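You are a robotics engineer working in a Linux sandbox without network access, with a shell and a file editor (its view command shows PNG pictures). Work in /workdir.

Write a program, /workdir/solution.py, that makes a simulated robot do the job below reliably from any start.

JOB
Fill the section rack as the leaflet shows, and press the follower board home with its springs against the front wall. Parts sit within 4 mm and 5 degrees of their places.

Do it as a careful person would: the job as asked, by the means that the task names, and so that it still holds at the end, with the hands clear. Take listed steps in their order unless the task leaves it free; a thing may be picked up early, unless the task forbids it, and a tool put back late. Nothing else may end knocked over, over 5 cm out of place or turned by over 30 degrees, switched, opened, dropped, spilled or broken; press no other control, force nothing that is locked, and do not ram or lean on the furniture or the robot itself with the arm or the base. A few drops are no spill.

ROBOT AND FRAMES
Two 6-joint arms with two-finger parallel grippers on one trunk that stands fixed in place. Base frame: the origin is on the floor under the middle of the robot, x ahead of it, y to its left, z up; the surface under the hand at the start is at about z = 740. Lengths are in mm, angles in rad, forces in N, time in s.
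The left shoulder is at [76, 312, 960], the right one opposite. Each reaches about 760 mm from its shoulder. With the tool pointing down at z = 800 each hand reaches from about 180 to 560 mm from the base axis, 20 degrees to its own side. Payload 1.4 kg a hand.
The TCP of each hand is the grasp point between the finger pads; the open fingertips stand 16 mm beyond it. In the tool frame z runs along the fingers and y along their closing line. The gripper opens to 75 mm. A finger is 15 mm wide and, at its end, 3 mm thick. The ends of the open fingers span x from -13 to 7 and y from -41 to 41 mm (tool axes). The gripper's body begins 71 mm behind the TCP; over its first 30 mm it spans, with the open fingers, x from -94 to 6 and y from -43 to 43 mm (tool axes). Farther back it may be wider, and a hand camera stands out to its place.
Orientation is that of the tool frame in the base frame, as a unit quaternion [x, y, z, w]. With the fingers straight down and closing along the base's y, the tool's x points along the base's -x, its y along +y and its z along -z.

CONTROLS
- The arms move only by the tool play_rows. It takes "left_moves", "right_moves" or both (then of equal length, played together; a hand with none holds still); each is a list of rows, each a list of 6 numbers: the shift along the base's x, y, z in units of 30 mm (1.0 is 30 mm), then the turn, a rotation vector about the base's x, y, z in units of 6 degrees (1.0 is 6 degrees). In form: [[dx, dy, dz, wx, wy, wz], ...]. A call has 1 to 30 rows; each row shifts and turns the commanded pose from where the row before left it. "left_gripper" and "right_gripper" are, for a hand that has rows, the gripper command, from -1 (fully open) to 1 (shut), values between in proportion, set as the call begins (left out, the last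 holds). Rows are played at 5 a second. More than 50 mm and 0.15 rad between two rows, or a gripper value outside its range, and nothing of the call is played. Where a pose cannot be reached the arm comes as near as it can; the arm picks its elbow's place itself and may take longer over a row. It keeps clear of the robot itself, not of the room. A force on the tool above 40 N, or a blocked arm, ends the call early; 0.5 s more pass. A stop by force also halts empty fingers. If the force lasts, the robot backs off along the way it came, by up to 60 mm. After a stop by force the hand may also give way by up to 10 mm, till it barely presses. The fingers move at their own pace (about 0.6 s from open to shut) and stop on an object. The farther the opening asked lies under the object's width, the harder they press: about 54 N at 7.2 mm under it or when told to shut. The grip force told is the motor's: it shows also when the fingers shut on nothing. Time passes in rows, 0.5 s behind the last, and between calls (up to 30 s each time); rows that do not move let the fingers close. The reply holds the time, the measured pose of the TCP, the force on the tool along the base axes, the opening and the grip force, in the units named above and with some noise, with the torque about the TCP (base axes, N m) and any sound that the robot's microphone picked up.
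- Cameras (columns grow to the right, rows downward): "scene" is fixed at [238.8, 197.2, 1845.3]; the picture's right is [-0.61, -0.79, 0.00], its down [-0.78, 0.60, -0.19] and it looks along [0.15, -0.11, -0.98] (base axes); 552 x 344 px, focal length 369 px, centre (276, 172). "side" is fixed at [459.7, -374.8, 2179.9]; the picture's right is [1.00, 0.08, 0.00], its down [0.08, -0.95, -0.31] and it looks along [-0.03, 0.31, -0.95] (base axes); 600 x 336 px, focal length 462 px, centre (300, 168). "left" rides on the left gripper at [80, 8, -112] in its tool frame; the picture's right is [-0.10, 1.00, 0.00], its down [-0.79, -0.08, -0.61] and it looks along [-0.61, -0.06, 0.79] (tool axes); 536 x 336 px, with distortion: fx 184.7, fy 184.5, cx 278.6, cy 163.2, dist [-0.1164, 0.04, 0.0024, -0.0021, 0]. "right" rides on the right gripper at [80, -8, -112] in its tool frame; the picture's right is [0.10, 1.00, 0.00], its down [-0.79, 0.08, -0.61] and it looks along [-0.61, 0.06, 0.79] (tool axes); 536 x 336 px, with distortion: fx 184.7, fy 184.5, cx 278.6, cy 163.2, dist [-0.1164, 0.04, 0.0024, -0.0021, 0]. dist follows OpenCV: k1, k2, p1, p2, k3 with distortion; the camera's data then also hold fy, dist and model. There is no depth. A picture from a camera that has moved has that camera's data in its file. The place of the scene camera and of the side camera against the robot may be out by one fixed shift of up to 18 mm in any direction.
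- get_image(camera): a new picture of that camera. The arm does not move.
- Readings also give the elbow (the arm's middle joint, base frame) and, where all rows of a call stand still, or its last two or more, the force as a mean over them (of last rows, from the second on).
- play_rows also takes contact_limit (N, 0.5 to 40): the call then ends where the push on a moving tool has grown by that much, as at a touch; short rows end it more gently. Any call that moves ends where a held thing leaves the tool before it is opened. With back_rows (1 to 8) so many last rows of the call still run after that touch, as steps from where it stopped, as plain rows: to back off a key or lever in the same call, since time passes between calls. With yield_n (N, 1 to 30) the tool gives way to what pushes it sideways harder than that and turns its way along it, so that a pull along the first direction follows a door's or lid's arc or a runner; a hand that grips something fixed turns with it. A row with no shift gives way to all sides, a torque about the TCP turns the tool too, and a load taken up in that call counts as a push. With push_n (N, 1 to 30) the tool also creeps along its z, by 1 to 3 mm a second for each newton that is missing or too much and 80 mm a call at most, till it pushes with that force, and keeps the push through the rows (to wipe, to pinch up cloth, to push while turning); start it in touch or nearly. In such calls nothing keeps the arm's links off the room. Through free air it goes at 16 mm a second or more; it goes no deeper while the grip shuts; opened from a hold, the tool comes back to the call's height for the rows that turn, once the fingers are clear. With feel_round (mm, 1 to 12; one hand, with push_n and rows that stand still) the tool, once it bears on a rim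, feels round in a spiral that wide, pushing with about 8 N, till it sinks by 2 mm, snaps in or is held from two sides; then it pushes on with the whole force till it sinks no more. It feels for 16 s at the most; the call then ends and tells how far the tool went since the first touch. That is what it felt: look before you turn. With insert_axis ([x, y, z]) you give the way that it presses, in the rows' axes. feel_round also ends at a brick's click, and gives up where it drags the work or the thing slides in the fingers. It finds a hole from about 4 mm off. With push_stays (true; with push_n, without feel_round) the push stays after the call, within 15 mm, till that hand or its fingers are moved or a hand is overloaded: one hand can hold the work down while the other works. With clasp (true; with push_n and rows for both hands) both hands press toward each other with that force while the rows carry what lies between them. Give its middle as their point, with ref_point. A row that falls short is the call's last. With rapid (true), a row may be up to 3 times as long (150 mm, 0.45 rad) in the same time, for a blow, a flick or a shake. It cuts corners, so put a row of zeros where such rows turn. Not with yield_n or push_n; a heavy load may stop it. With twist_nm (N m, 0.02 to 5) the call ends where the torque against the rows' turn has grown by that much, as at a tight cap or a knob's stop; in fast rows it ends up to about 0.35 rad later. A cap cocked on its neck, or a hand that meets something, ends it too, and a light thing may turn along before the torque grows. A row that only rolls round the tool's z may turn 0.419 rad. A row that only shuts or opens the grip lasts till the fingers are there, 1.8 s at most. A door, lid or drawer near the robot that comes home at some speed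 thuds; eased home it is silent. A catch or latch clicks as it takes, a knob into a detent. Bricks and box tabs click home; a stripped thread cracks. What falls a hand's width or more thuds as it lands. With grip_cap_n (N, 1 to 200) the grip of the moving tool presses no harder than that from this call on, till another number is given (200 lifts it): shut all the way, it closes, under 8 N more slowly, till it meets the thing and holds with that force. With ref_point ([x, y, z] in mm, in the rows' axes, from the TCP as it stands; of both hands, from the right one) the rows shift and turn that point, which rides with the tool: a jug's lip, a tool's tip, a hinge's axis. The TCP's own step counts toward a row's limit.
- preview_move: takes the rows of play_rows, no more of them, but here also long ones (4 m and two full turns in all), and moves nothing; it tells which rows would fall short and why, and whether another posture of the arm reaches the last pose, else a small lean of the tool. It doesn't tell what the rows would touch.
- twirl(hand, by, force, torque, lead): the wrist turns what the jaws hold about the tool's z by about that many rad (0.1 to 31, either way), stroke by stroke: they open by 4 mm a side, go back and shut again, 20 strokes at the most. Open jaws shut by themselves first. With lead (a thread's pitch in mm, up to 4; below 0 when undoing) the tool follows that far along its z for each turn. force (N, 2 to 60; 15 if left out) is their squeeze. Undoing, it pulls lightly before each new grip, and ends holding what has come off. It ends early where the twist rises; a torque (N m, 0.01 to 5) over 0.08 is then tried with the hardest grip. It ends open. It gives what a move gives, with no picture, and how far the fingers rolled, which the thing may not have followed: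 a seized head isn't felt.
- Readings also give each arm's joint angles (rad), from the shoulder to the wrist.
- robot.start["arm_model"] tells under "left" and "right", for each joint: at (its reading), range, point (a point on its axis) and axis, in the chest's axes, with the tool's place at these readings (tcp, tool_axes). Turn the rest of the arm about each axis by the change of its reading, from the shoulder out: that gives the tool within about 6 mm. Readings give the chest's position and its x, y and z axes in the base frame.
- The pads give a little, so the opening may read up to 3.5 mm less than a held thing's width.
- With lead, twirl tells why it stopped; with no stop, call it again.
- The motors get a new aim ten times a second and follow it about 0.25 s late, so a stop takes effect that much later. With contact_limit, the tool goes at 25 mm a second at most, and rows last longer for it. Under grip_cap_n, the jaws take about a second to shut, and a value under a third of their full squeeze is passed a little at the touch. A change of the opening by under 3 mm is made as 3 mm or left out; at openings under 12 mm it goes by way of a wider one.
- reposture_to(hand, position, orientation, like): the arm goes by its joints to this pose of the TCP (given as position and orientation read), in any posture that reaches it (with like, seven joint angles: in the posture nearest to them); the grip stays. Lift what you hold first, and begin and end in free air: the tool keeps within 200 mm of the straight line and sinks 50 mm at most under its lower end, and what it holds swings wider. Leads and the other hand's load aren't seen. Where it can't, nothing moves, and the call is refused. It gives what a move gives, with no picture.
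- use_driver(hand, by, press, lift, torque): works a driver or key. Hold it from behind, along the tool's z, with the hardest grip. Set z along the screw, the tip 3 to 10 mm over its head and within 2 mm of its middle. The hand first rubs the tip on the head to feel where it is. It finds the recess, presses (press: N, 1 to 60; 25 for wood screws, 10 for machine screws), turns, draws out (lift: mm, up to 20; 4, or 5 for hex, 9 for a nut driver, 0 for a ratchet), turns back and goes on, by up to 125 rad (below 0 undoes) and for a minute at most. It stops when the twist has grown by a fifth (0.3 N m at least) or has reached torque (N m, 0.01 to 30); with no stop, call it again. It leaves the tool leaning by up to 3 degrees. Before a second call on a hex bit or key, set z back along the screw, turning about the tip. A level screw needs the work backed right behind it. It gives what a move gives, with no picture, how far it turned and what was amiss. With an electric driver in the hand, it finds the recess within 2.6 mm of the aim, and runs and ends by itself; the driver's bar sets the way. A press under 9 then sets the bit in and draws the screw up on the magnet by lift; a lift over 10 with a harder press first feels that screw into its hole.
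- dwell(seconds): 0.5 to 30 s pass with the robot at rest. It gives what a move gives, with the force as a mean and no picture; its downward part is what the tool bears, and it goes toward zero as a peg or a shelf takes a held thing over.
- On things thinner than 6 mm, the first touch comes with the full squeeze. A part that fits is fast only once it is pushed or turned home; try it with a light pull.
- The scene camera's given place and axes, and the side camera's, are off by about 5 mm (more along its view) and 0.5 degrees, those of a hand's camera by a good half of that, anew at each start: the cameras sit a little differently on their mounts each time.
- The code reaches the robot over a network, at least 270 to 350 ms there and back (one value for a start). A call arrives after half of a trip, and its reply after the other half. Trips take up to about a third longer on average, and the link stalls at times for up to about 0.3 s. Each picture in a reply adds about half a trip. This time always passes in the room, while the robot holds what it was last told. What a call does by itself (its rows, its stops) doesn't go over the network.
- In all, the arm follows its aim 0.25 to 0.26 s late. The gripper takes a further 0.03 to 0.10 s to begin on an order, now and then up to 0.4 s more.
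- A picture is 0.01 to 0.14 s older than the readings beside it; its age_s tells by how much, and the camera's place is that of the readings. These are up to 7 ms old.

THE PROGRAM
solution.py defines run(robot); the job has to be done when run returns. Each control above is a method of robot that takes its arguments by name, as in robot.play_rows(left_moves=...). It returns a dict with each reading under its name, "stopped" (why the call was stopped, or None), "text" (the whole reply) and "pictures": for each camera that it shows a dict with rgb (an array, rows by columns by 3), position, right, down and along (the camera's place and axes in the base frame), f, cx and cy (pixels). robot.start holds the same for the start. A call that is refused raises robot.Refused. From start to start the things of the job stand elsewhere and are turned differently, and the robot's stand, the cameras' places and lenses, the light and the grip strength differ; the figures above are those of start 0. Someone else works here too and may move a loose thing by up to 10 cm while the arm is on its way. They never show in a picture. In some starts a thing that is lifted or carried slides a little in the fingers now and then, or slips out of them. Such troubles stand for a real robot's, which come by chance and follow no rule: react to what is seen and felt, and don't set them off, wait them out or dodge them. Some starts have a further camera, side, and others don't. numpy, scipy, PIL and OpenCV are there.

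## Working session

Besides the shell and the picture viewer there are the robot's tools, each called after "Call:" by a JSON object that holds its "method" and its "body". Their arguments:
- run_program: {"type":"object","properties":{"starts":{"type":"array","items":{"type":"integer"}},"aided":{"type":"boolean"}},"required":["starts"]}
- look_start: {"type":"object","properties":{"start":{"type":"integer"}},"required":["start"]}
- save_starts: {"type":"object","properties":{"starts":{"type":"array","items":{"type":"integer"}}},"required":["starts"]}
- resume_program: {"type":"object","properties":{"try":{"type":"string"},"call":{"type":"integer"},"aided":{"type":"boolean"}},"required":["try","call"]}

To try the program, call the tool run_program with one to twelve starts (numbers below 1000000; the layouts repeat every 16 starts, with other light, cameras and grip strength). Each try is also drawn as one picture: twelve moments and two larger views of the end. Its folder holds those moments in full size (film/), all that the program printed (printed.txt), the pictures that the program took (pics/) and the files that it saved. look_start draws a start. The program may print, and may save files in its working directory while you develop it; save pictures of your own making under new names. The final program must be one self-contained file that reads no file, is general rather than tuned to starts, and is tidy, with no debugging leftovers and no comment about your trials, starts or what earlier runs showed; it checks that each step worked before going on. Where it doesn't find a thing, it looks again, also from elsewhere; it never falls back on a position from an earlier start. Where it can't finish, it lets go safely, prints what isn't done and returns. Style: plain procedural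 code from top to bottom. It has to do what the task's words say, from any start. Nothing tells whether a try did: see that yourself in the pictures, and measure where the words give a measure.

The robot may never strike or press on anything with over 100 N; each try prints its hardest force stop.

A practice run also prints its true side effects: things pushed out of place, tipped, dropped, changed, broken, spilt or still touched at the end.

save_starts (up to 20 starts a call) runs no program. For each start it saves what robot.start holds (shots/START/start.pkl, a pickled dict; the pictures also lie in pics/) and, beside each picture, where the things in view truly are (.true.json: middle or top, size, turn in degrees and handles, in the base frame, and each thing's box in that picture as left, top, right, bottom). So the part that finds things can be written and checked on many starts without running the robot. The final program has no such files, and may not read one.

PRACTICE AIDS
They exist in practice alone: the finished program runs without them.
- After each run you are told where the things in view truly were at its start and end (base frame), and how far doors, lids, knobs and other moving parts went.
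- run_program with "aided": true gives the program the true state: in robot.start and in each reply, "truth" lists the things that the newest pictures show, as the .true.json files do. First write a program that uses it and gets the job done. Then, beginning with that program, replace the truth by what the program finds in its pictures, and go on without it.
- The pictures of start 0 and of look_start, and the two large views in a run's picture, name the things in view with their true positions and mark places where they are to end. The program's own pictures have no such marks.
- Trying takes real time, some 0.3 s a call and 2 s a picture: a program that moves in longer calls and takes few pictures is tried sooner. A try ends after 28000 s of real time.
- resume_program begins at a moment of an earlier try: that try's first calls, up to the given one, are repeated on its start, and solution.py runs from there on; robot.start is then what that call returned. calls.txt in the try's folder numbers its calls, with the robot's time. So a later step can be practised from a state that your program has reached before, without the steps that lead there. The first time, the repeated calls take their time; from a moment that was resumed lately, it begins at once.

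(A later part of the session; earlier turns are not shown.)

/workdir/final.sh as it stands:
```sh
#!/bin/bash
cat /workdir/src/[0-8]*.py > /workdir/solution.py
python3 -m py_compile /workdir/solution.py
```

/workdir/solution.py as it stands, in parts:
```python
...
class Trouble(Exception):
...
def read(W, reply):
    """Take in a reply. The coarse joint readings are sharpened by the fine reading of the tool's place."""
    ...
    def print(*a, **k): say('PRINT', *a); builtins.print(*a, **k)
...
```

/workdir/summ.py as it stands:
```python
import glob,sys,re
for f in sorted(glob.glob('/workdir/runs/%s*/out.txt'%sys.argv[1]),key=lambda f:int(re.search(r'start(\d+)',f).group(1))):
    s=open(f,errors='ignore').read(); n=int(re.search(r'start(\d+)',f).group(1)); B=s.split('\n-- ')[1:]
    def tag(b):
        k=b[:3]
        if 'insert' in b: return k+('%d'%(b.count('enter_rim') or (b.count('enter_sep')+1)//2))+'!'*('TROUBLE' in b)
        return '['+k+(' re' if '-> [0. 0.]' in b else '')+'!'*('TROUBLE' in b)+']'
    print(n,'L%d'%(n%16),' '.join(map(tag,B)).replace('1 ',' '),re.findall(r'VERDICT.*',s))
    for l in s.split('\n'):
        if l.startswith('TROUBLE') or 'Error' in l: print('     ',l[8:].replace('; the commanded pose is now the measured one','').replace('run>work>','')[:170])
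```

Call:
{"method": "run_program", "body": {"starts": [197,198,199,200,201,202,203,204,205,206,207,208], "aided": true}}

```text
start 197: the program ran to its end; ended at 1281 s after 564 calls; force stops 0; side effects: none; picture: runs/062_start197/film.png
truly, at the start (base frame, mm): section rack middle [360.0, 40.0, 798.0], turned -90.0 degrees; separator middle [375.0, 439.0, 792.0], turned 0.0 degrees; separator middle [375.0, 406.0, 792.0], turned 0.0 degrees; separator middle [375.0, 371.0, 792.0], turned 0.0 degrees; comb section middle [463.0, 286.0, 794.0], turned -93.0 degrees; comb section middle [491.0, -180.0, 794.0], turned 84.0 degrees; comb section middle [379.0, 270.0, 794.0], turned -76.0 degrees; comb section middle [394.0, -193.0, 794.0], turned -81.0 degrees; comb section middle [292.0, 239.0, 794.0], turned -96.0 degrees; comb section middle [305.0, -166.0, 794.0], turned -90.0 degrees; comb section middle [195.0, 262.0, 794.0], turned -81.0 degrees; comb section middle [231.0, -137.0, 796.0], turned -39.0 degrees; sprung follower board middle [375.0, -304.0, 802.0], turned 180.0 degrees; leaflet middle [641.0, 161.0, 873.0], turned -98.0 degrees
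truly, at the end (base frame, mm): section rack middle [360.0, 40.0, 798.0], turned -90.0 degrees; separator middle [320.0, 40.0, 800.0], turned -90.0 degrees; separator middle [423.0, 40.0, 800.0], turned -90.0 degrees; separator middle [371.0, 40.0, 800.0], turned -90.0 degrees; comb section middle [448.0, -13.0, 800.0], turned 90.0 degrees; comb section middle [345.0, -15.0, 800.0], turned 90.0 degrees; comb section middle [448.0, 95.0, 800.0], turned 90.0 degrees; comb section middle [397.0, -14.0, 800.0], turned 91.0 degrees; comb section middle [396.0, 95.0, 800.0], turned 90.0 degrees; comb section middle [293.0, -15.0, 800.0], turned -90.0 degrees; comb section middle [295.0, 95.0, 800.0], turned -90.0 degrees; comb section middle [345.0, 93.0, 800.0], turned -90.0 degrees; sprung follower board middle [258.0, 40.0, 801.0], turned -90.0 degrees; leaflet middle [641.0, 161.0, 873.0], turned -98.0 degrees

start 198: the program ran to its end; ended at 1341 s after 553 calls; force stops 0; side effects: none; picture: runs/062_start198/film.png
truly, at the start (base frame, mm): section rack middle [401.0, 150.0, 798.0], turned -86.0 degrees; separator middle [425.0, 539.0, 792.0], turned 0.0 degrees; separator middle [425.0, 506.0, 792.0], turned 0.0 degrees; separator middle [425.0, 471.0, 792.0], turned 0.0 degrees; comb section middle [543.0, 362.0, 794.0], turned -117.0 degrees; comb section middle [551.0, -55.0, 794.0], turned 156.0 degrees; comb section middle [426.0, 354.0, 794.0], turned -92.0 degrees; comb section middle [433.0, -85.0, 794.0], turned -86.0 degrees; comb section middle [343.0, 356.0, 794.0], turned -84.0 degrees; comb section middle [340.0, -98.0, 794.0], turned -83.0 degrees; comb section middle [250.0, 402.0, 794.0], turned -91.0 degrees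; comb section middle [246.0, -93.0, 794.0], turned -95.0 degrees; sprung follower board middle [425.0, -204.0, 802.0], turned -180.0 degrees; divider middle [305.0, -748.0, 800.0], turned 0.0 degrees; mini frame middle [480.0, -743.0, 799.0], turned 0.0 degrees
truly, at the end (base frame, mm): section rack middle [401.0, 150.0, 798.0], turned -86.0 degrees; separator middle [464.0, 154.0, 800.0], turned -86.0 degrees; separator middle [361.0, 147.0, 800.0], turned -86.0 degrees; separator middle [413.0, 152.0, 800.0], turned 94.0 degrees; comb section middle [391.0, 96.0, 800.0], turned 94.0 degrees; comb section middle [333.0, 200.0, 800.0], turned -86.0 degrees; comb section middle [486.0, 211.0, 800.0], turned 94.0 degrees; comb section middle [340.0, 91.0, 800.0], turned -86.0 degrees; comb section middle [493.0, 102.0, 800.0], turned 94.0 degrees; comb section middle [442.0, 98.0, 800.0], turned -86.0 degrees; comb section middle [435.0, 207.0, 800.0], turned 94.0 degrees; comb section middle [384.0, 204.0, 800.0], turned -86.0 degrees; sprung follower board middle [300.0, 144.0, 801.0], turned -86.0 degrees; divider middle [305.0, -748.0, 800.0], turned 0.0 degrees; mini frame middle [480.0, -743.0, 799.0], turned 0.0 degrees

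start 199: the program ran to its end; ended at 1486 s after 624 calls; force stops 0; side effects: none; picture: runs/062_start199/film.png
truly, at the start (base frame, mm): section rack middle [451.0, 54.0, 798.0], turned -93.0 degrees; separator middle [425.0, 439.0, 792.0], turned 0.0 degrees; separator middle [425.0, 406.0, 792.0], turned 0.0 degrees; separator middle [425.0, 371.0, 792.0], turned 0.0 degrees; comb section middle [500.0, 265.0, 794.0], turned -90.0 degrees; comb section middle [576.0, -165.0, 794.0], turned -76.0 degrees; comb section middle [433.0, 280.0, 794.0], turned -91.0 degrees; comb section middle [442.0, -201.0, 794.0], turned -73.0 degrees; comb section middle [342.0, 266.0, 794.0], turned -85.0 degrees; comb section middle [347.0, -158.0, 794.0], turned -84.0 degrees; comb section middle [233.0, 233.0, 794.0], turned -76.0 degrees; comb section middle [232.0, -74.0, 794.0], turned -86.0 degrees; sprung follower board middle [425.0, -304.0, 802.0], turned -180.0 degrees
truly, at the end (base frame, mm): section rack middle [434.0, 54.0, 798.0], turned -94.0 degrees; separator middle [394.0, 57.0, 800.0], turned -94.0 degrees; separator middle [446.0, 53.0, 800.0], turned -94.0 degrees; separator middle [497.0, 49.0, 800.0], turned -94.0 degrees; comb section middle [423.0, 109.0, 800.0], turned 86.0 degrees; comb section middle [365.0, 4.0, 800.0], turned -94.0 degrees; comb section middle [527.0, 103.0, 800.0], turned 86.0 degrees; comb section middle [416.0, 1.0, 800.0], turned 86.0 degrees; comb section middle [519.0, -6.0, 800.0], turned 86.0 degrees; comb section middle [468.0, -2.0, 800.0], turned -94.0 degrees; comb section middle [372.0, 113.0, 800.0], turned -94.0 degrees; comb section middle [476.0, 106.0, 800.0], turned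 86.0 degrees; sprung follower board middle [332.0, 61.0, 801.0], turned -94.0 degrees

start 200: the program ran to its end; ended at 1322 s after 592 calls; force stops 0; side effects: none; picture: runs/062_start200/film.png
truly, at the start (base frame, mm): section rack middle [406.0, -10.0, 798.0], turned 169.0 degrees; separator middle [425.0, 389.0, 792.0], turned 0.0 degrees; separator middle [425.0, 356.0, 792.0], turned 0.0 degrees; separator middle [425.0, 321.0, 792.0], turned 0.0 degrees; comb section middle [510.0, 227.0, 794.0], turned -92.0 degrees; comb section middle [545.0, -252.0, 794.0], turned -93.0 degrees; comb section middle [434.0, 206.0, 794.0], turned -91.0 degrees; comb section middle [470.0, -265.0, 794.0], turned -98.0 degrees; comb section middle [360.0, 224.0, 794.0], turned -83.0 degrees; comb section middle [347.0, -263.0, 794.0], turned -85.0 degrees; comb section middle [249.0, 242.0, 794.0], turned 25.0 degrees; comb section middle [223.0, -244.0, 794.0], turned -92.0 degrees; sprung follower board middle [425.0, -354.0, 802.0], turned -180.0 degrees; leaflet middle [716.0, 114.0, 873.0], turned -80.0 degrees
truly, at the end (base frame, mm): section rack middle [394.0, -34.0, 798.0], turned 171.0 degrees; separator middle [399.0, 6.0, 800.0], turned -8.0 degrees; separator middle [384.0, -96.0, 800.0], turned -9.0 degrees; separator middle [392.0, -45.0, 800.0], turned -8.0 degrees; comb section middle [449.0, -28.0, 800.0], turned 172.0 degrees; comb section middle [334.0, -62.0, 800.0], turned -8.0 degrees; comb section middle [441.0, -79.0, 800.0], turned -9.0 degrees; comb section middle [326.0, -113.0, 800.0], turned -8.0 degrees; comb section middle [342.0, -11.0, 800.0], turned -9.0 degrees; comb section middle [434.0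, -130.0, 800.0], turned -9.0 degrees; comb section middle [349.0, 38.0, 800.0], turned -8.0 degrees; comb section middle [457.0, 23.0, 800.0], turned -8.0 degrees; sprung follower board middle [409.0, 67.0, 801.0], turned 172.0 degrees

start 201: the program ran to its end; ended at 1388 s after 575 calls; force stops 0; side effects: none; picture: runs/062_start201/film.png
truly, at the start (base frame, mm): section rack middle [506.0, 78.0, 798.0], turned -96.0 degrees; separator middle [475.0, 489.0, 792.0], turned 0.0 degrees; separator middle [475.0, 456.0, 792.0], turned 0.0 degrees; separator middle [475.0, 421.0, 792.0], turned 0.0 degrees; comb section middle [556.0, 321.0, 794.0], turned -88.0 degrees; comb section middle [561.0, -131.0, 794.0], turned -85.0 degrees; comb section middle [480.0, 304.0, 794.0], turned -93.0 degrees; comb section middle [480.0, -126.0, 794.0], turned -90.0 degrees; comb section middle [404.0, 326.0, 794.0], turned -93.0 degrees; comb section middle [398.0, -145.0, 794.0], turned -94.0 degrees; comb section middle [291.0, 330.0, 794.0], turned -118.0 degrees; comb section middle [283.0, -72.0, 794.0], turned -108.0 degrees; sprung follower board middle [475.0, -254.0, 802.0], turned -180.0 degrees
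truly, at the end (base frame, mm): section rack middle [509.0, 100.0, 798.0], turned -96.0 degrees; separator middle [469.0, 103.0, 800.0], turned -96.0 degrees; separator middle [520.0, 99.0, 800.0], turned -96.0 degrees; separator middle [572.0, 93.0, 800.0], turned -96.0 degrees; comb section middle [499.0, 156.0, 800.0], turned -95.0 degrees; comb section middle [448.0, 160.0, 800.0], turned -95.0 degrees; comb section middle [592.0, 37.0, 800.0], turned -96.0 degrees; comb section middle [490.0, 47.0, 800.0], turned -96.0 degrees; comb section middle [603.0, 146.0, 800.0], turned 84.0 degrees; comb section middle [437.0, 52.0, 800.0], turned -96.0 degrees; comb section middle [552.0, 151.0, 800.0], turned -96.0 degrees; comb section middle [542.0, 43.0, 800.0], turned -96.0 degrees; sprung follower board middle [407.0, 110.0, 801.0], turned -96.0 degrees

start 202: the program ran to its end; ended at 1522 s after 658 calls; force stops 0; side effects: none; picture: runs/062_start202/film.png
truly, at the start (base frame, mm): section rack middle [441.0, -26.0, 798.0], turned -86.0 degrees; separator middle [475.0, 389.0, 792.0], turned 0.0 degrees; separator middle [475.0, 356.0, 792.0], turned 0.0 degrees; separator middle [475.0, 321.0, 792.0], turned 0.0 degrees; comb section middle [564.0, 188.0, 794.0], turned -90.0 degrees; comb section middle [568.0, -246.0, 794.0], turned -94.0 degrees; comb section middle [475.0, 210.0, 794.0], turned -87.0 degrees; comb section middle [492.0, -231.0, 794.0], turned -86.0 degrees; comb section middle [394.0, 215.0, 794.0], turned 87.0 degrees; comb section middle [402.0, -255.0, 794.0], turned -100.0 degrees; comb section middle [310.0, 223.0, 794.0], turned -90.0 degrees; comb section middle [311.0, -272.0, 794.0],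 turned -94.0 degrees; sprung follower board middle [475.0, -354.0, 802.0], turned -180.0 degrees
truly, at the end (base frame, mm): section rack middle [421.0, -36.0, 798.0], turned -85.0 degrees; separator middle [432.0, -35.0, 800.0], turned -85.0 degrees; separator middle [484.0, -30.0, 800.0], turned -85.0 degrees; separator middle [381.0, -39.0, 800.0], turned -85.0 degrees; comb section middle [359.0, -94.0, 800.0], turned -84.0 degrees; comb section middle [454.0, 21.0, 800.0], turned -85.0 degrees; comb section middle [411.0, -91.0, 800.0], turned -85.0 degrees; comb section middle [505.0, 26.0, 800.0], turned -85.0 degrees; comb section middle [401.0, 18.0, 800.0], turned -85.0 degrees; comb section middle [514.0, -82.0, 800.0], turned -85.0 degrees; comb section middle [351.0, 14.0, 800.0], turned 95.0 degrees; comb section middle [463.0, -87.0, 800.0], turned -85.0 degrees; sprung follower board middle [319.0, -44.0, 801.0], turned -85.0 degrees

start 203: the program ran to its end; ended at 1707 s after 685 calls; force stops 0; side effects: none; picture: runs/062_start203/film.png
truly, at the start (base frame, mm): section rack middle [453.0, 82.0, 798.0], turned -88.0 degrees; separator middle [425.0, 489.0, 792.0], turned 0.0 degrees; separator middle [425.0, 456.0, 792.0], turned 0.0 degrees; separator middle [425.0, 421.0, 792.0], turned 0.0 degrees; comb section middle [541.0, 314.0, 794.0], turned -123.0 degrees; comb section middle [595.0, -128.0, 794.0], turned -175.0 degrees; comb section middle [442.0, 322.0, 794.0], turned -86.0 degrees; comb section middle [444.0, -163.0, 794.0], turned -58.0 degrees; comb section middle [346.0, 289.0, 794.0], turned -86.0 degrees; comb section middle [348.0, -118.0, 794.0], turned -82.0 degrees; comb section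 middle [245.0, 196.0, 794.0], turned -74.0 degrees; comb section middle [215.0, -8.0, 794.0], turned -90.0 degrees; sprung follower board middle [425.0, -254.0, 802.0], turned -180.0 degrees
truly, at the end (base frame, mm): section rack middle [445.0, 85.0, 798.0], turned -88.0 degrees; separator middle [405.0, 85.0, 800.0], turned -88.0 degrees; separator middle [457.0, 85.0, 800.0], turned -88.0 degrees; separator middle [508.0, 87.0, 800.0], turned -88.0 degrees; comb section middle [536.0, 33.0, 800.0], turned 92.0 degrees; comb section middle [430.0, 139.0, 800.0], turned -88.0 degrees; comb section middle [533.0, 142.0, 800.0], turned 92.0 degrees; comb section middle [433.0, 30.0, 800.0], turned 91.0 degrees; comb section middle [482.0, 141.0, 800.0], turned 92.0 degrees; comb section middle [485.0, 33.0, 800.0], turned -88.0 degrees; comb section middle [381.0, 28.0, 800.0], turned 92.0 degrees; comb section middle [377.0, 138.0, 800.0], turned -89.0 degrees; sprung follower board middle [343.0, 82.0, 801.0], turned -89.0 degrees
Taking a fresh look, since the left arm stopped short: stopped in row 15 (left hand): the held thing left the tool; the commanded pose is now the measured one.

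start 204: the program ran to its end; ended at 1640 s after 684 calls; force stops 0; side effects: none; picture: runs/062_start204/film.png
truly, at the start (base frame, mm): section rack middle [495.0, -64.0, 798.0], turned -86.0 degrees; separator middle [525.0, 339.0, 792.0], turned 0.0 degrees; separator middle [525.0, 306.0, 792.0], turned 0.0 degrees; separator middle [525.0, 271.0, 792.0], turned 0.0 degrees; comb section middle [624.0, 190.0, 794.0], turned -103.0 degrees; comb section middle [639.0, -283.0, 794.0], turned -81.0 degrees; comb section middle [538.0, 138.0, 794.0], turned -77.0 degrees; comb section middle [549.0, -303.0, 794.0], turned -106.0 degrees; comb section middle [449.0, 151.0, 794.0], turned -99.0 degrees; comb section middle [447.0, -270.0, 794.0], turned -95.0 degrees; comb section middle [333.0, 171.0, 794.0], turned -74.0 degrees; comb section middle [313.0, -241.0, 794.0], turned -86.0 degrees; sprung follower board middle [525.0, -404.0, 802.0], turned -180.0 degrees
truly, at the end (base frame, mm): section rack middle [533.0, -70.0, 798.0], turned -86.0 degrees; separator middle [545.0, -69.0, 800.0], turned -86.0 degrees; separator middle [493.0, -74.0, 800.0], turned -86.0 degrees; separator middle [596.0, -67.0, 800.0], turned -86.0 degrees; comb section middle [463.0, -20.0, 800.0], turned -86.0 degrees; comb section middle [471.0, -129.0, 800.0], turned 93.0 degrees; comb section middle [522.0, -125.0, 800.0], turned -86.0 degrees; comb section middle [575.0, -122.0, 800.0], turned -86.0 degrees; comb section middle [515.0, -16.0, 800.0], turned 94.0 degrees; comb section middle [619.0, -10.0, 800.0], turned -86.0 degrees; comb section middle [568.0, -14.0, 800.0], turned -86.0 degrees; comb section middle [626.0, -119.0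, 800.0], turned 94.0 degrees; sprung follower board middle [432.0, -77.0, 801.0], turned -86.0 degrees
Taking a fresh look, since the rack is not where it should be.

start 205: the program ran to its end; ended at 1388 s after 589 calls; force stops 0; side effects: none; picture: runs/062_start205/film.png
truly, at the start (base frame, mm): section rack middle [431.0, 11.0, 798.0], turned -87.0 degrees; separator middle [425.0, 389.0, 792.0], turned 0.0 degrees; separator middle [425.0, 356.0, 792.0], turned 0.0 degrees; separator middle [425.0, 321.0, 792.0], turned 0.0 degrees; comb section middle [521.0, 237.0, 794.0], turned -88.0 degrees; comb section middle [506.0, -247.0, 794.0], turned -99.0 degrees; comb section middle [436.0, 223.0, 794.0], turned -97.0 degrees; comb section middle [420.0, -251.0, 794.0], turned -93.0 degrees; comb section middle [346.0, 226.0, 794.0], turned -88.0 degrees; comb section middle [334.0, -218.0, 794.0], turned -90.0 degrees; comb section middle [268.0, 237.0, 794.0], turned -89.0 degrees; comb section middle [245.0, -208.0, 794.0], turned -82.0 degrees; sprung follower board middle [425.0, -354.0, 802.0], turned -180.0 degrees
truly, at the end (base frame, mm): section rack middle [410.0, 0.0, 798.0], turned -86.0 degrees; separator middle [422.0, 0.0, 800.0], turned -86.0 degrees; separator middle [473.0, 3.0, 800.0], turned -86.0 degrees; separator middle [370.0, -3.0, 800.0], turned -86.0 degrees; comb section middle [339.0, 50.0, 800.0], turned 94.0 degrees; comb section middle [347.0, -58.0, 800.0], turned -86.0 degrees; comb section middle [495.0, 61.0, 800.0], turned 94.0 degrees; comb section middle [503.0, -48.0, 800.0], turned 94.0 degrees; comb section middle [444.0, 57.0, 800.0], turned 94.0 degrees; comb section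 middle [452.0, -52.0, 800.0], turned -86.0 degrees; comb section middle [391.0, 53.0, 800.0], turned 94.0 degrees; comb section middle [399.0, -55.0, 800.0], turned 94.0 degrees; sprung follower board middle [308.0, -8.0, 801.0], turned -86.0 degrees

start 206: the program ran to its end; ended at 1264 s after 556 calls; force stops 0; side effects: none; picture: runs/062_start206/film.png
truly, at the start (base frame, mm): section rack middle [400.0, -49.0, 798.0], turned -92.0 degrees; separator middle [425.0, 339.0, 792.0], turned 0.0 degrees; separator middle [425.0, 306.0, 792.0], turned 0.0 degrees; separator middle [425.0, 271.0, 792.0], turned 0.0 degrees; comb section middle [505.0, 185.0, 794.0], turned -96.0 degrees; comb section middle [517.0, -300.0, 794.0], turned -90.0 degrees; comb section middle [429.0, 167.0, 794.0], turned -94.0 degrees; comb section middle [439.0, -274.0, 794.0], turned -79.0 degrees; comb section middle [350.0, 168.0, 794.0], turned -82.0 degrees; comb section middle [355.0, -303.0, 794.0], turned -86.0 degrees; comb section middle [233.0, 193.0, 794.0], turned -93.0 degrees; comb section middle [241.0, -267.0, 794.0], turned -98.0 degrees; sprung follower board middle [425.0, -404.0, 802.0], turned -180.0 degrees
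truly, at the end (base frame, mm): section rack middle [400.0, -49.0, 798.0], turned -92.0 degrees; separator middle [463.0, -51.0, 800.0], turned -92.0 degrees; separator middle [411.0, -49.0, 800.0], turned -92.0 degrees; separator middle [360.0, -48.0, 800.0], turned -92.0 degrees; comb section middle [331.0, -100.0, 800.0], turned 88.0 degrees; comb section middle [439.0, 4.0, 800.0], turned -91.0 degrees; comb section middle [336.0, 8.0, 800.0], turned 88.0 degrees; comb section middle [487.0, -106.0, 800.0], turned -92.0 degrees; comb section middle [490.0, 2.0, 800.0], turned -92.0 degrees; comb section middle [435.0, -105.0, 800.0], turned 88.0 degrees; comb section middle [387.0, 6.0, 800.0], turned -92.0 degrees; comb section middle [383.0, -103.0, 800.0], turned -92.0 degrees; sprung follower board middle [298.0, -45.0, 801.0], turned -92.0 degrees

start 207: the program ran to its end; ended at 1732 s after 766 calls; force stops 0; side effects: none; picture: runs/062_start207/film.png
truly, at the start (base frame, mm): section rack middle [485.0, 102.0, 798.0], turned -94.0 degrees; separator middle [525.0, 489.0, 792.0], turned 0.0 degrees; separator middle [525.0, 456.0, 792.0], turned 0.0 degrees; separator middle [525.0, 421.0, 792.0], turned 0.0 degrees; comb section middle [685.0, 230.0, 794.0], turned -89.0 degrees; comb section middle [676.0, -135.0, 794.0], turned -89.0 degrees; comb section middle [539.0, 304.0, 794.0], turned -94.0 degrees; comb section middle [584.0, -130.0, 794.0], turned -87.0 degrees; comb section middle [463.0, 326.0, 794.0], turned -86.0 degrees; comb section middle [456.0, -106.0, 794.0], turned -90.0 degrees; comb section middle [351.0, 328.0, 794.0], turned -90.0 degrees; comb section middle [360.0, -145.0, 794.0],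 turned -121.0 degrees; sprung follower board middle [525.0, -254.0, 802.0], turned -180.0 degrees; divider middle [405.0, -798.0, 800.0], turned 0.0 degrees
truly, at the end (base frame, mm): section rack middle [469.0, 116.0, 798.0], turned -94.0 degrees; separator middle [480.0, 115.0, 800.0], turned -94.0 degrees; separator middle [429.0, 120.0, 800.0], turned -94.0 degrees; separator middle [531.0, 111.0, 800.0], turned -94.0 degrees; comb section middle [407.0, 176.0, 800.0], turned 86.0 degrees; comb section middle [399.0, 68.0, 800.0], turned -95.0 degrees; comb section middle [511.0, 168.0, 800.0], turned -94.0 degrees; comb section middle [458.0, 171.0, 800.0], turned 86.0 degrees; comb section middle [553.0, 55.0, 800.0], turned -94.0 degrees; comb section middle [450.0, 63.0, 800.0], turned -94.0 degrees; comb section middle [561.0, 163.0, 800.0], turned 86.0 degrees; comb section middle [502.0, 60.0, 800.0], turned -94.0 degrees; sprung follower board middle [367.0, 124.0, 801.0], turned -94.0 degrees

start 208: the program ran to its end; ended at 1619 s after 657 calls; force stops 0; side effects: none; picture: runs/062_start208/film.png
truly, at the start (base frame, mm): section rack middle [501.0, 31.0, 798.0], turned 3.0 degrees; separator middle [475.0, 439.0, 792.0], turned 0.0 degrees; separator middle [475.0, 406.0, 792.0], turned 0.0 degrees; separator middle [475.0, 371.0, 792.0], turned 0.0 degrees; comb section middle [625.0, 242.0, 794.0], turned -67.0 degrees; comb section middle [648.0, -176.0, 794.0], turned -82.0 degrees; comb section middle [508.0, 280.0, 794.0], turned -81.0 degrees; comb section middle [498.0, -173.0, 794.0], turned -80.0 degrees; comb section middle [396.0, 282.0, 794.0], turned -97.0 degrees; comb section middle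 [403.0, -178.0, 794.0], turned -89.0 degrees; comb section middle [299.0, 291.0, 794.0], turned -68.0 degrees; comb section middle [306.0, -75.0, 794.0], turned -100.0 degrees; sprung follower board middle [475.0, -304.0, 802.0], turned -180.0 degrees
truly, at the end (base frame, mm): section rack middle [429.0, 73.0, 798.0], turned 5.0 degrees; separator middle [429.0, 84.0, 800.0], turned 4.0 degrees; separator middle [423.0, 136.0, 800.0], turned 5.0 degrees; separator middle [433.0, 34.0, 800.0], turned 5.0 degrees; comb section middle [483.0, 63.0, 800.0], turned 5.0 degrees; comb section middle [488.0, 13.0, 800.0], turned -175.0 degrees; comb section middle [476.0, 166.0, 800.0], turned -175.0 degrees; comb section middle [380.0, 3.0, 800.0], turned -175.0 degrees; comb section middle [367.0, 157.0, 800.0], turned -175.0 degrees; comb section middle [376.0, 54.0, 800.0], turned -176.0 degrees; comb section middle [371.0, 106.0, 800.0], turned -175.0 degrees; comb section middle [479.0, 115.0, 800.0], turned 5.0 degrees; sprung follower board middle [438.0, -28.0, 801.0], turned 5.0 degrees
Taking a fresh look, since the rack is not where it should be.
```

```bash
cd /workdir && python3 summ.py 062; for s in 204 208; do echo == $s; grep -n "TROUBLE\|-- rack\|-- push\|^stock\| push  \| drag " runs/062_start$s/out.txt | cut -c1-260; done
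```

```text
197 L5 sep sep sep3 sec sec sec sec sec sec sec [sec] sec fol1 ['VERDICT [1.4 0.  1. ] [1, 0, 0, 1, 1, 1, 0, 1, 1, 1, 1, 1]']
198 L6 sep sep sep sec sec sec sec sec sec sec [sec] sec fol1 ['VERDICT [1.7 0.  0. ] [1, 2, 0, 1, 0, 1, 1, 2, 1, 1, 1, 2]']
199 L7 [rac] [rac] sep sep sep sec sec sec sec sec sec sec sec fol [pus] ['VERDICT [1.6 0.  0. ] [1, 1, 0, 2, 1, 2, 1, 0, 0, 0, 1, 1]']
200 L8 [rac] sep sep3 sep sec sec sec sec sec sec sec sec fol [pus] ['VERDICT [2.2 0.  1. ] [0, 0, 1, 1, 1, 1, 1, 1, 1, 1, 2, 1]']
201 L9 [rac] sep sep2 sep sec sec sec sec sec sec sec sec fol [pus] ['VERDICT [2.3 0.  1. ] [1, 0, 1, 1, 1, 1, 2, 1, 1, 2, 1, 1]']
202 L10 [rac] [rac] sep sep3 sep2 sec sec sec2 sec sec sec sec sec fol [pus] ['VERDICT [2.2 0.  1. ] [1, 0, 1, 1, 1, 1, 1, 1, 0, 2, 2, 1]']
203 L11 [sec] [rac] sep sep sep sec sec sec sec sec0! sec sec sec [lyi] sec [sec re] fol [pus] ['VERDICT [2.3 0.  1. ] [1, 1, 1, 2, 1, 2, 2, 2, 1, 1, 0, 1]']
      the left arm stopped short: stopped in row 15 (left hand): the held thing left the tool in fill_rack>insert>travel>follow>play
204 L12 [sec] [rac!] [rac] sep sep sep sec sec sec sec sec sec sec [sec] sec fol [pus] ['VERDICT [2.3 0.  1. ] [2, 1, 1, 2, 2, 2, 2, 1, 0, 1, 0, 1]']
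      the rack is not where it should be in bring_rack_near>drag>grab>look
205 L13 [rac] sep sep sep sec sec sec sec sec sec sec sec fol [pus] ['VERDICT [1.6 0.  0. ] [2, 1, 0, 1, 1, 1, 2, 1, 0, 2, 1, 1]']
206 L14 sep sep3 sep3 sec sec sec sec sec sec sec sec fol1 ['VERDICT [1.7 0.  1. ] [1, 0, 1, 0, 1, 0, 1, 0, 0, 0, 2, 1]']
207 L15 [rac] sep sep sep3 sec sec [sec re] sec sec sec [sec] sec [sec] sec [sec] sec fol [pus] ['VERDICT [1.7 0.  1. ] [1, 0, 1, 1, 1, 2, 1, 0, 1, 1, 2, 1]']
208 L0 [sec] [rac!] sep sep3 sep sec sec sec sec sec sec sec [sec] sec [fol] fol1 ['VERDICT [1.4 0.  1. ] [1, 1, 1, 1, 1, 1, 1, 0, 1, 1, 1, 1]']
      the rack is not where it should be in bring_rack_near>drag>grab>look
== 204
2:stock 18 views rac(505,-63,-86) sec(458,-269,86) sec(458,152,81) sec(343,172,106) sec(324,-240,94) sec(547,140,103) sec(560,-301,74) sec(649,-282,99) sec(634,192,77) fol(537,-409,-180) sep(532,310,0) sep(534,342,0) sep(532,274,0)
14:-- rack 0 at [505. -63.] right cost 7.7 G [   0.  -119.5  114. ] [ -0.   0. 180.] -> [405. -63.] -86 t 196.8
15:TROUBLE the rack is not where it should be in run>work>bring_rack_near>drag>grab>look
20:stock 18 views rac(551,-73,-85) sec(457,-269,86) sec(459,153,81) sec(309,-275,94) sec(343,173,106) sec(559,-301,75) sec(547,140,103) sec(648,-281,99) sec(634,193,76) fol(537,-410,-180) sep(534,276,0) sep(534,342,0) sep(532,310,0)
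24:-- rack 0 at [551. -73.] right cost 9.2 G [  -0.5 -119.5  114.1] [ -0.  15. 180.] -> [411. -73.] -85 t 354.3
27:    8 drag      84 [420.  -74.1 740. ] [-85.5   0.   -0. ] T [ 0.  0. 58.] tilt 0 foot 0 R 409 -76 -86
184:-- push [422. -74.] right cost 0.2 G [  -0.  -133.7  117. ] [ -90.   10. -180.] -> [551. -64.] home [551.2 -71.9 739.9] [-85.1   0.1  -0.1] t 1513.9
185:   99 push      83 [421.6 -74.3 740.3] [-85.6   0.1  -0.1] T [ 0.  0. 58.] tilt 0 foot 0 R 412 -76 -86
186:  100 push      81 [542.8 -67.4 740.3] [-86.2   0.1  -0.1] T [ 0. -0. 58.] tilt 0 foot 0 R 533 -70 -86
== 208
2:stock 18 views rac(501,25,2) sec(399,277,83) sec(497,-180,99) sec(398,-185,96) sec(302,287,111) sec(511,274,98) sec(307,-81,79) sec(647,-183,98) sec(628,235,114) fol(474,-317,180) sep(478,402,0) sep(474,368,0) sep(476,434,0)
14:-- rack 0 at [501.  24.] left cost 7.7 G [-115.    0.  114.] [ 90.   0. 180.] -> [401.  24.] 2 t 206.6
15:TROUBLE the rack is not where it should be in run>work>bring_rack_near>drag>grab>look
20:stock 18 views rac(430,67,4) sec(402,-184,91) sec(399,277,83) sec(295,-184,80) sec(497,-179,99) sec(302,286,112) sec(510,274,98) sec(646,-182,98) sec(626,236,113) fol(474,-317,180) sep(478,402,0) sep(478,434,0) sep(472,366,0)
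```

```bash
cd /workdir && ./final.sh && cp solution.py solution_v13.py && rm -rf src_v13 && cp -r src src_v13 && wc -l solution.py && grep -n "open(\|pickle\|truth\|say(\|import os\|print(" solution.py; python3 - <<'E'
import ast,re
s=open('/workdir/solution.py').read()
t=ast.parse(s)
names=[n.name for n in t.body if isinstance(n,(ast.FunctionDef,ast.ClassDef))]
for n in t.body:
    if isinstance(n,ast.Assign):
        for x in ast.walk(n.targets[0]):
            if isinstance(x,ast.Name): names.append(x.id)
    if isinstance(n,(ast.Import,ast.ImportFrom)):
        names+=[a.asname or a.name for a in n.names]
print('unused:',[n for n in names if len(re.findall(r'\b'+re.escape(n)+r'\b',s))<2])
# unused args / locals
for f in t.body:
    if isinstance(f,ast.FunctionDef):
        loads={x.id for x in ast.walk(f) if isinstance(x,ast.Name) and isinstance(x.ctx,ast.Load)}
        st={x.id for x in ast.walk(f) if isinstance(x,ast.Name) and isinstance(x.ctx,ast.Store)}|{a.arg for a in f.args.args}
        u=[x for x in st-loads if x!='_']
        if u: print(f.name,u)
E
```

```text
2183 solution.py
741:def footprint(kind, M, margin):
750:        edges[footprint(thing['kind'], pose_of(W, thing), 4)] = 0
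771:        best[footprint(kind, found[-1][1], APART[kind])] = 0
2164:            print(f'Taking a fresh look, since {reason}.')
2180:            print(f'The hands are not clear yet, since {trouble}.')
2183:        print(f"Not done, since {reason}. Still to go in: {', '.join(left_out) or 'nothing'}.")
unused: []
nodded ['W']
```

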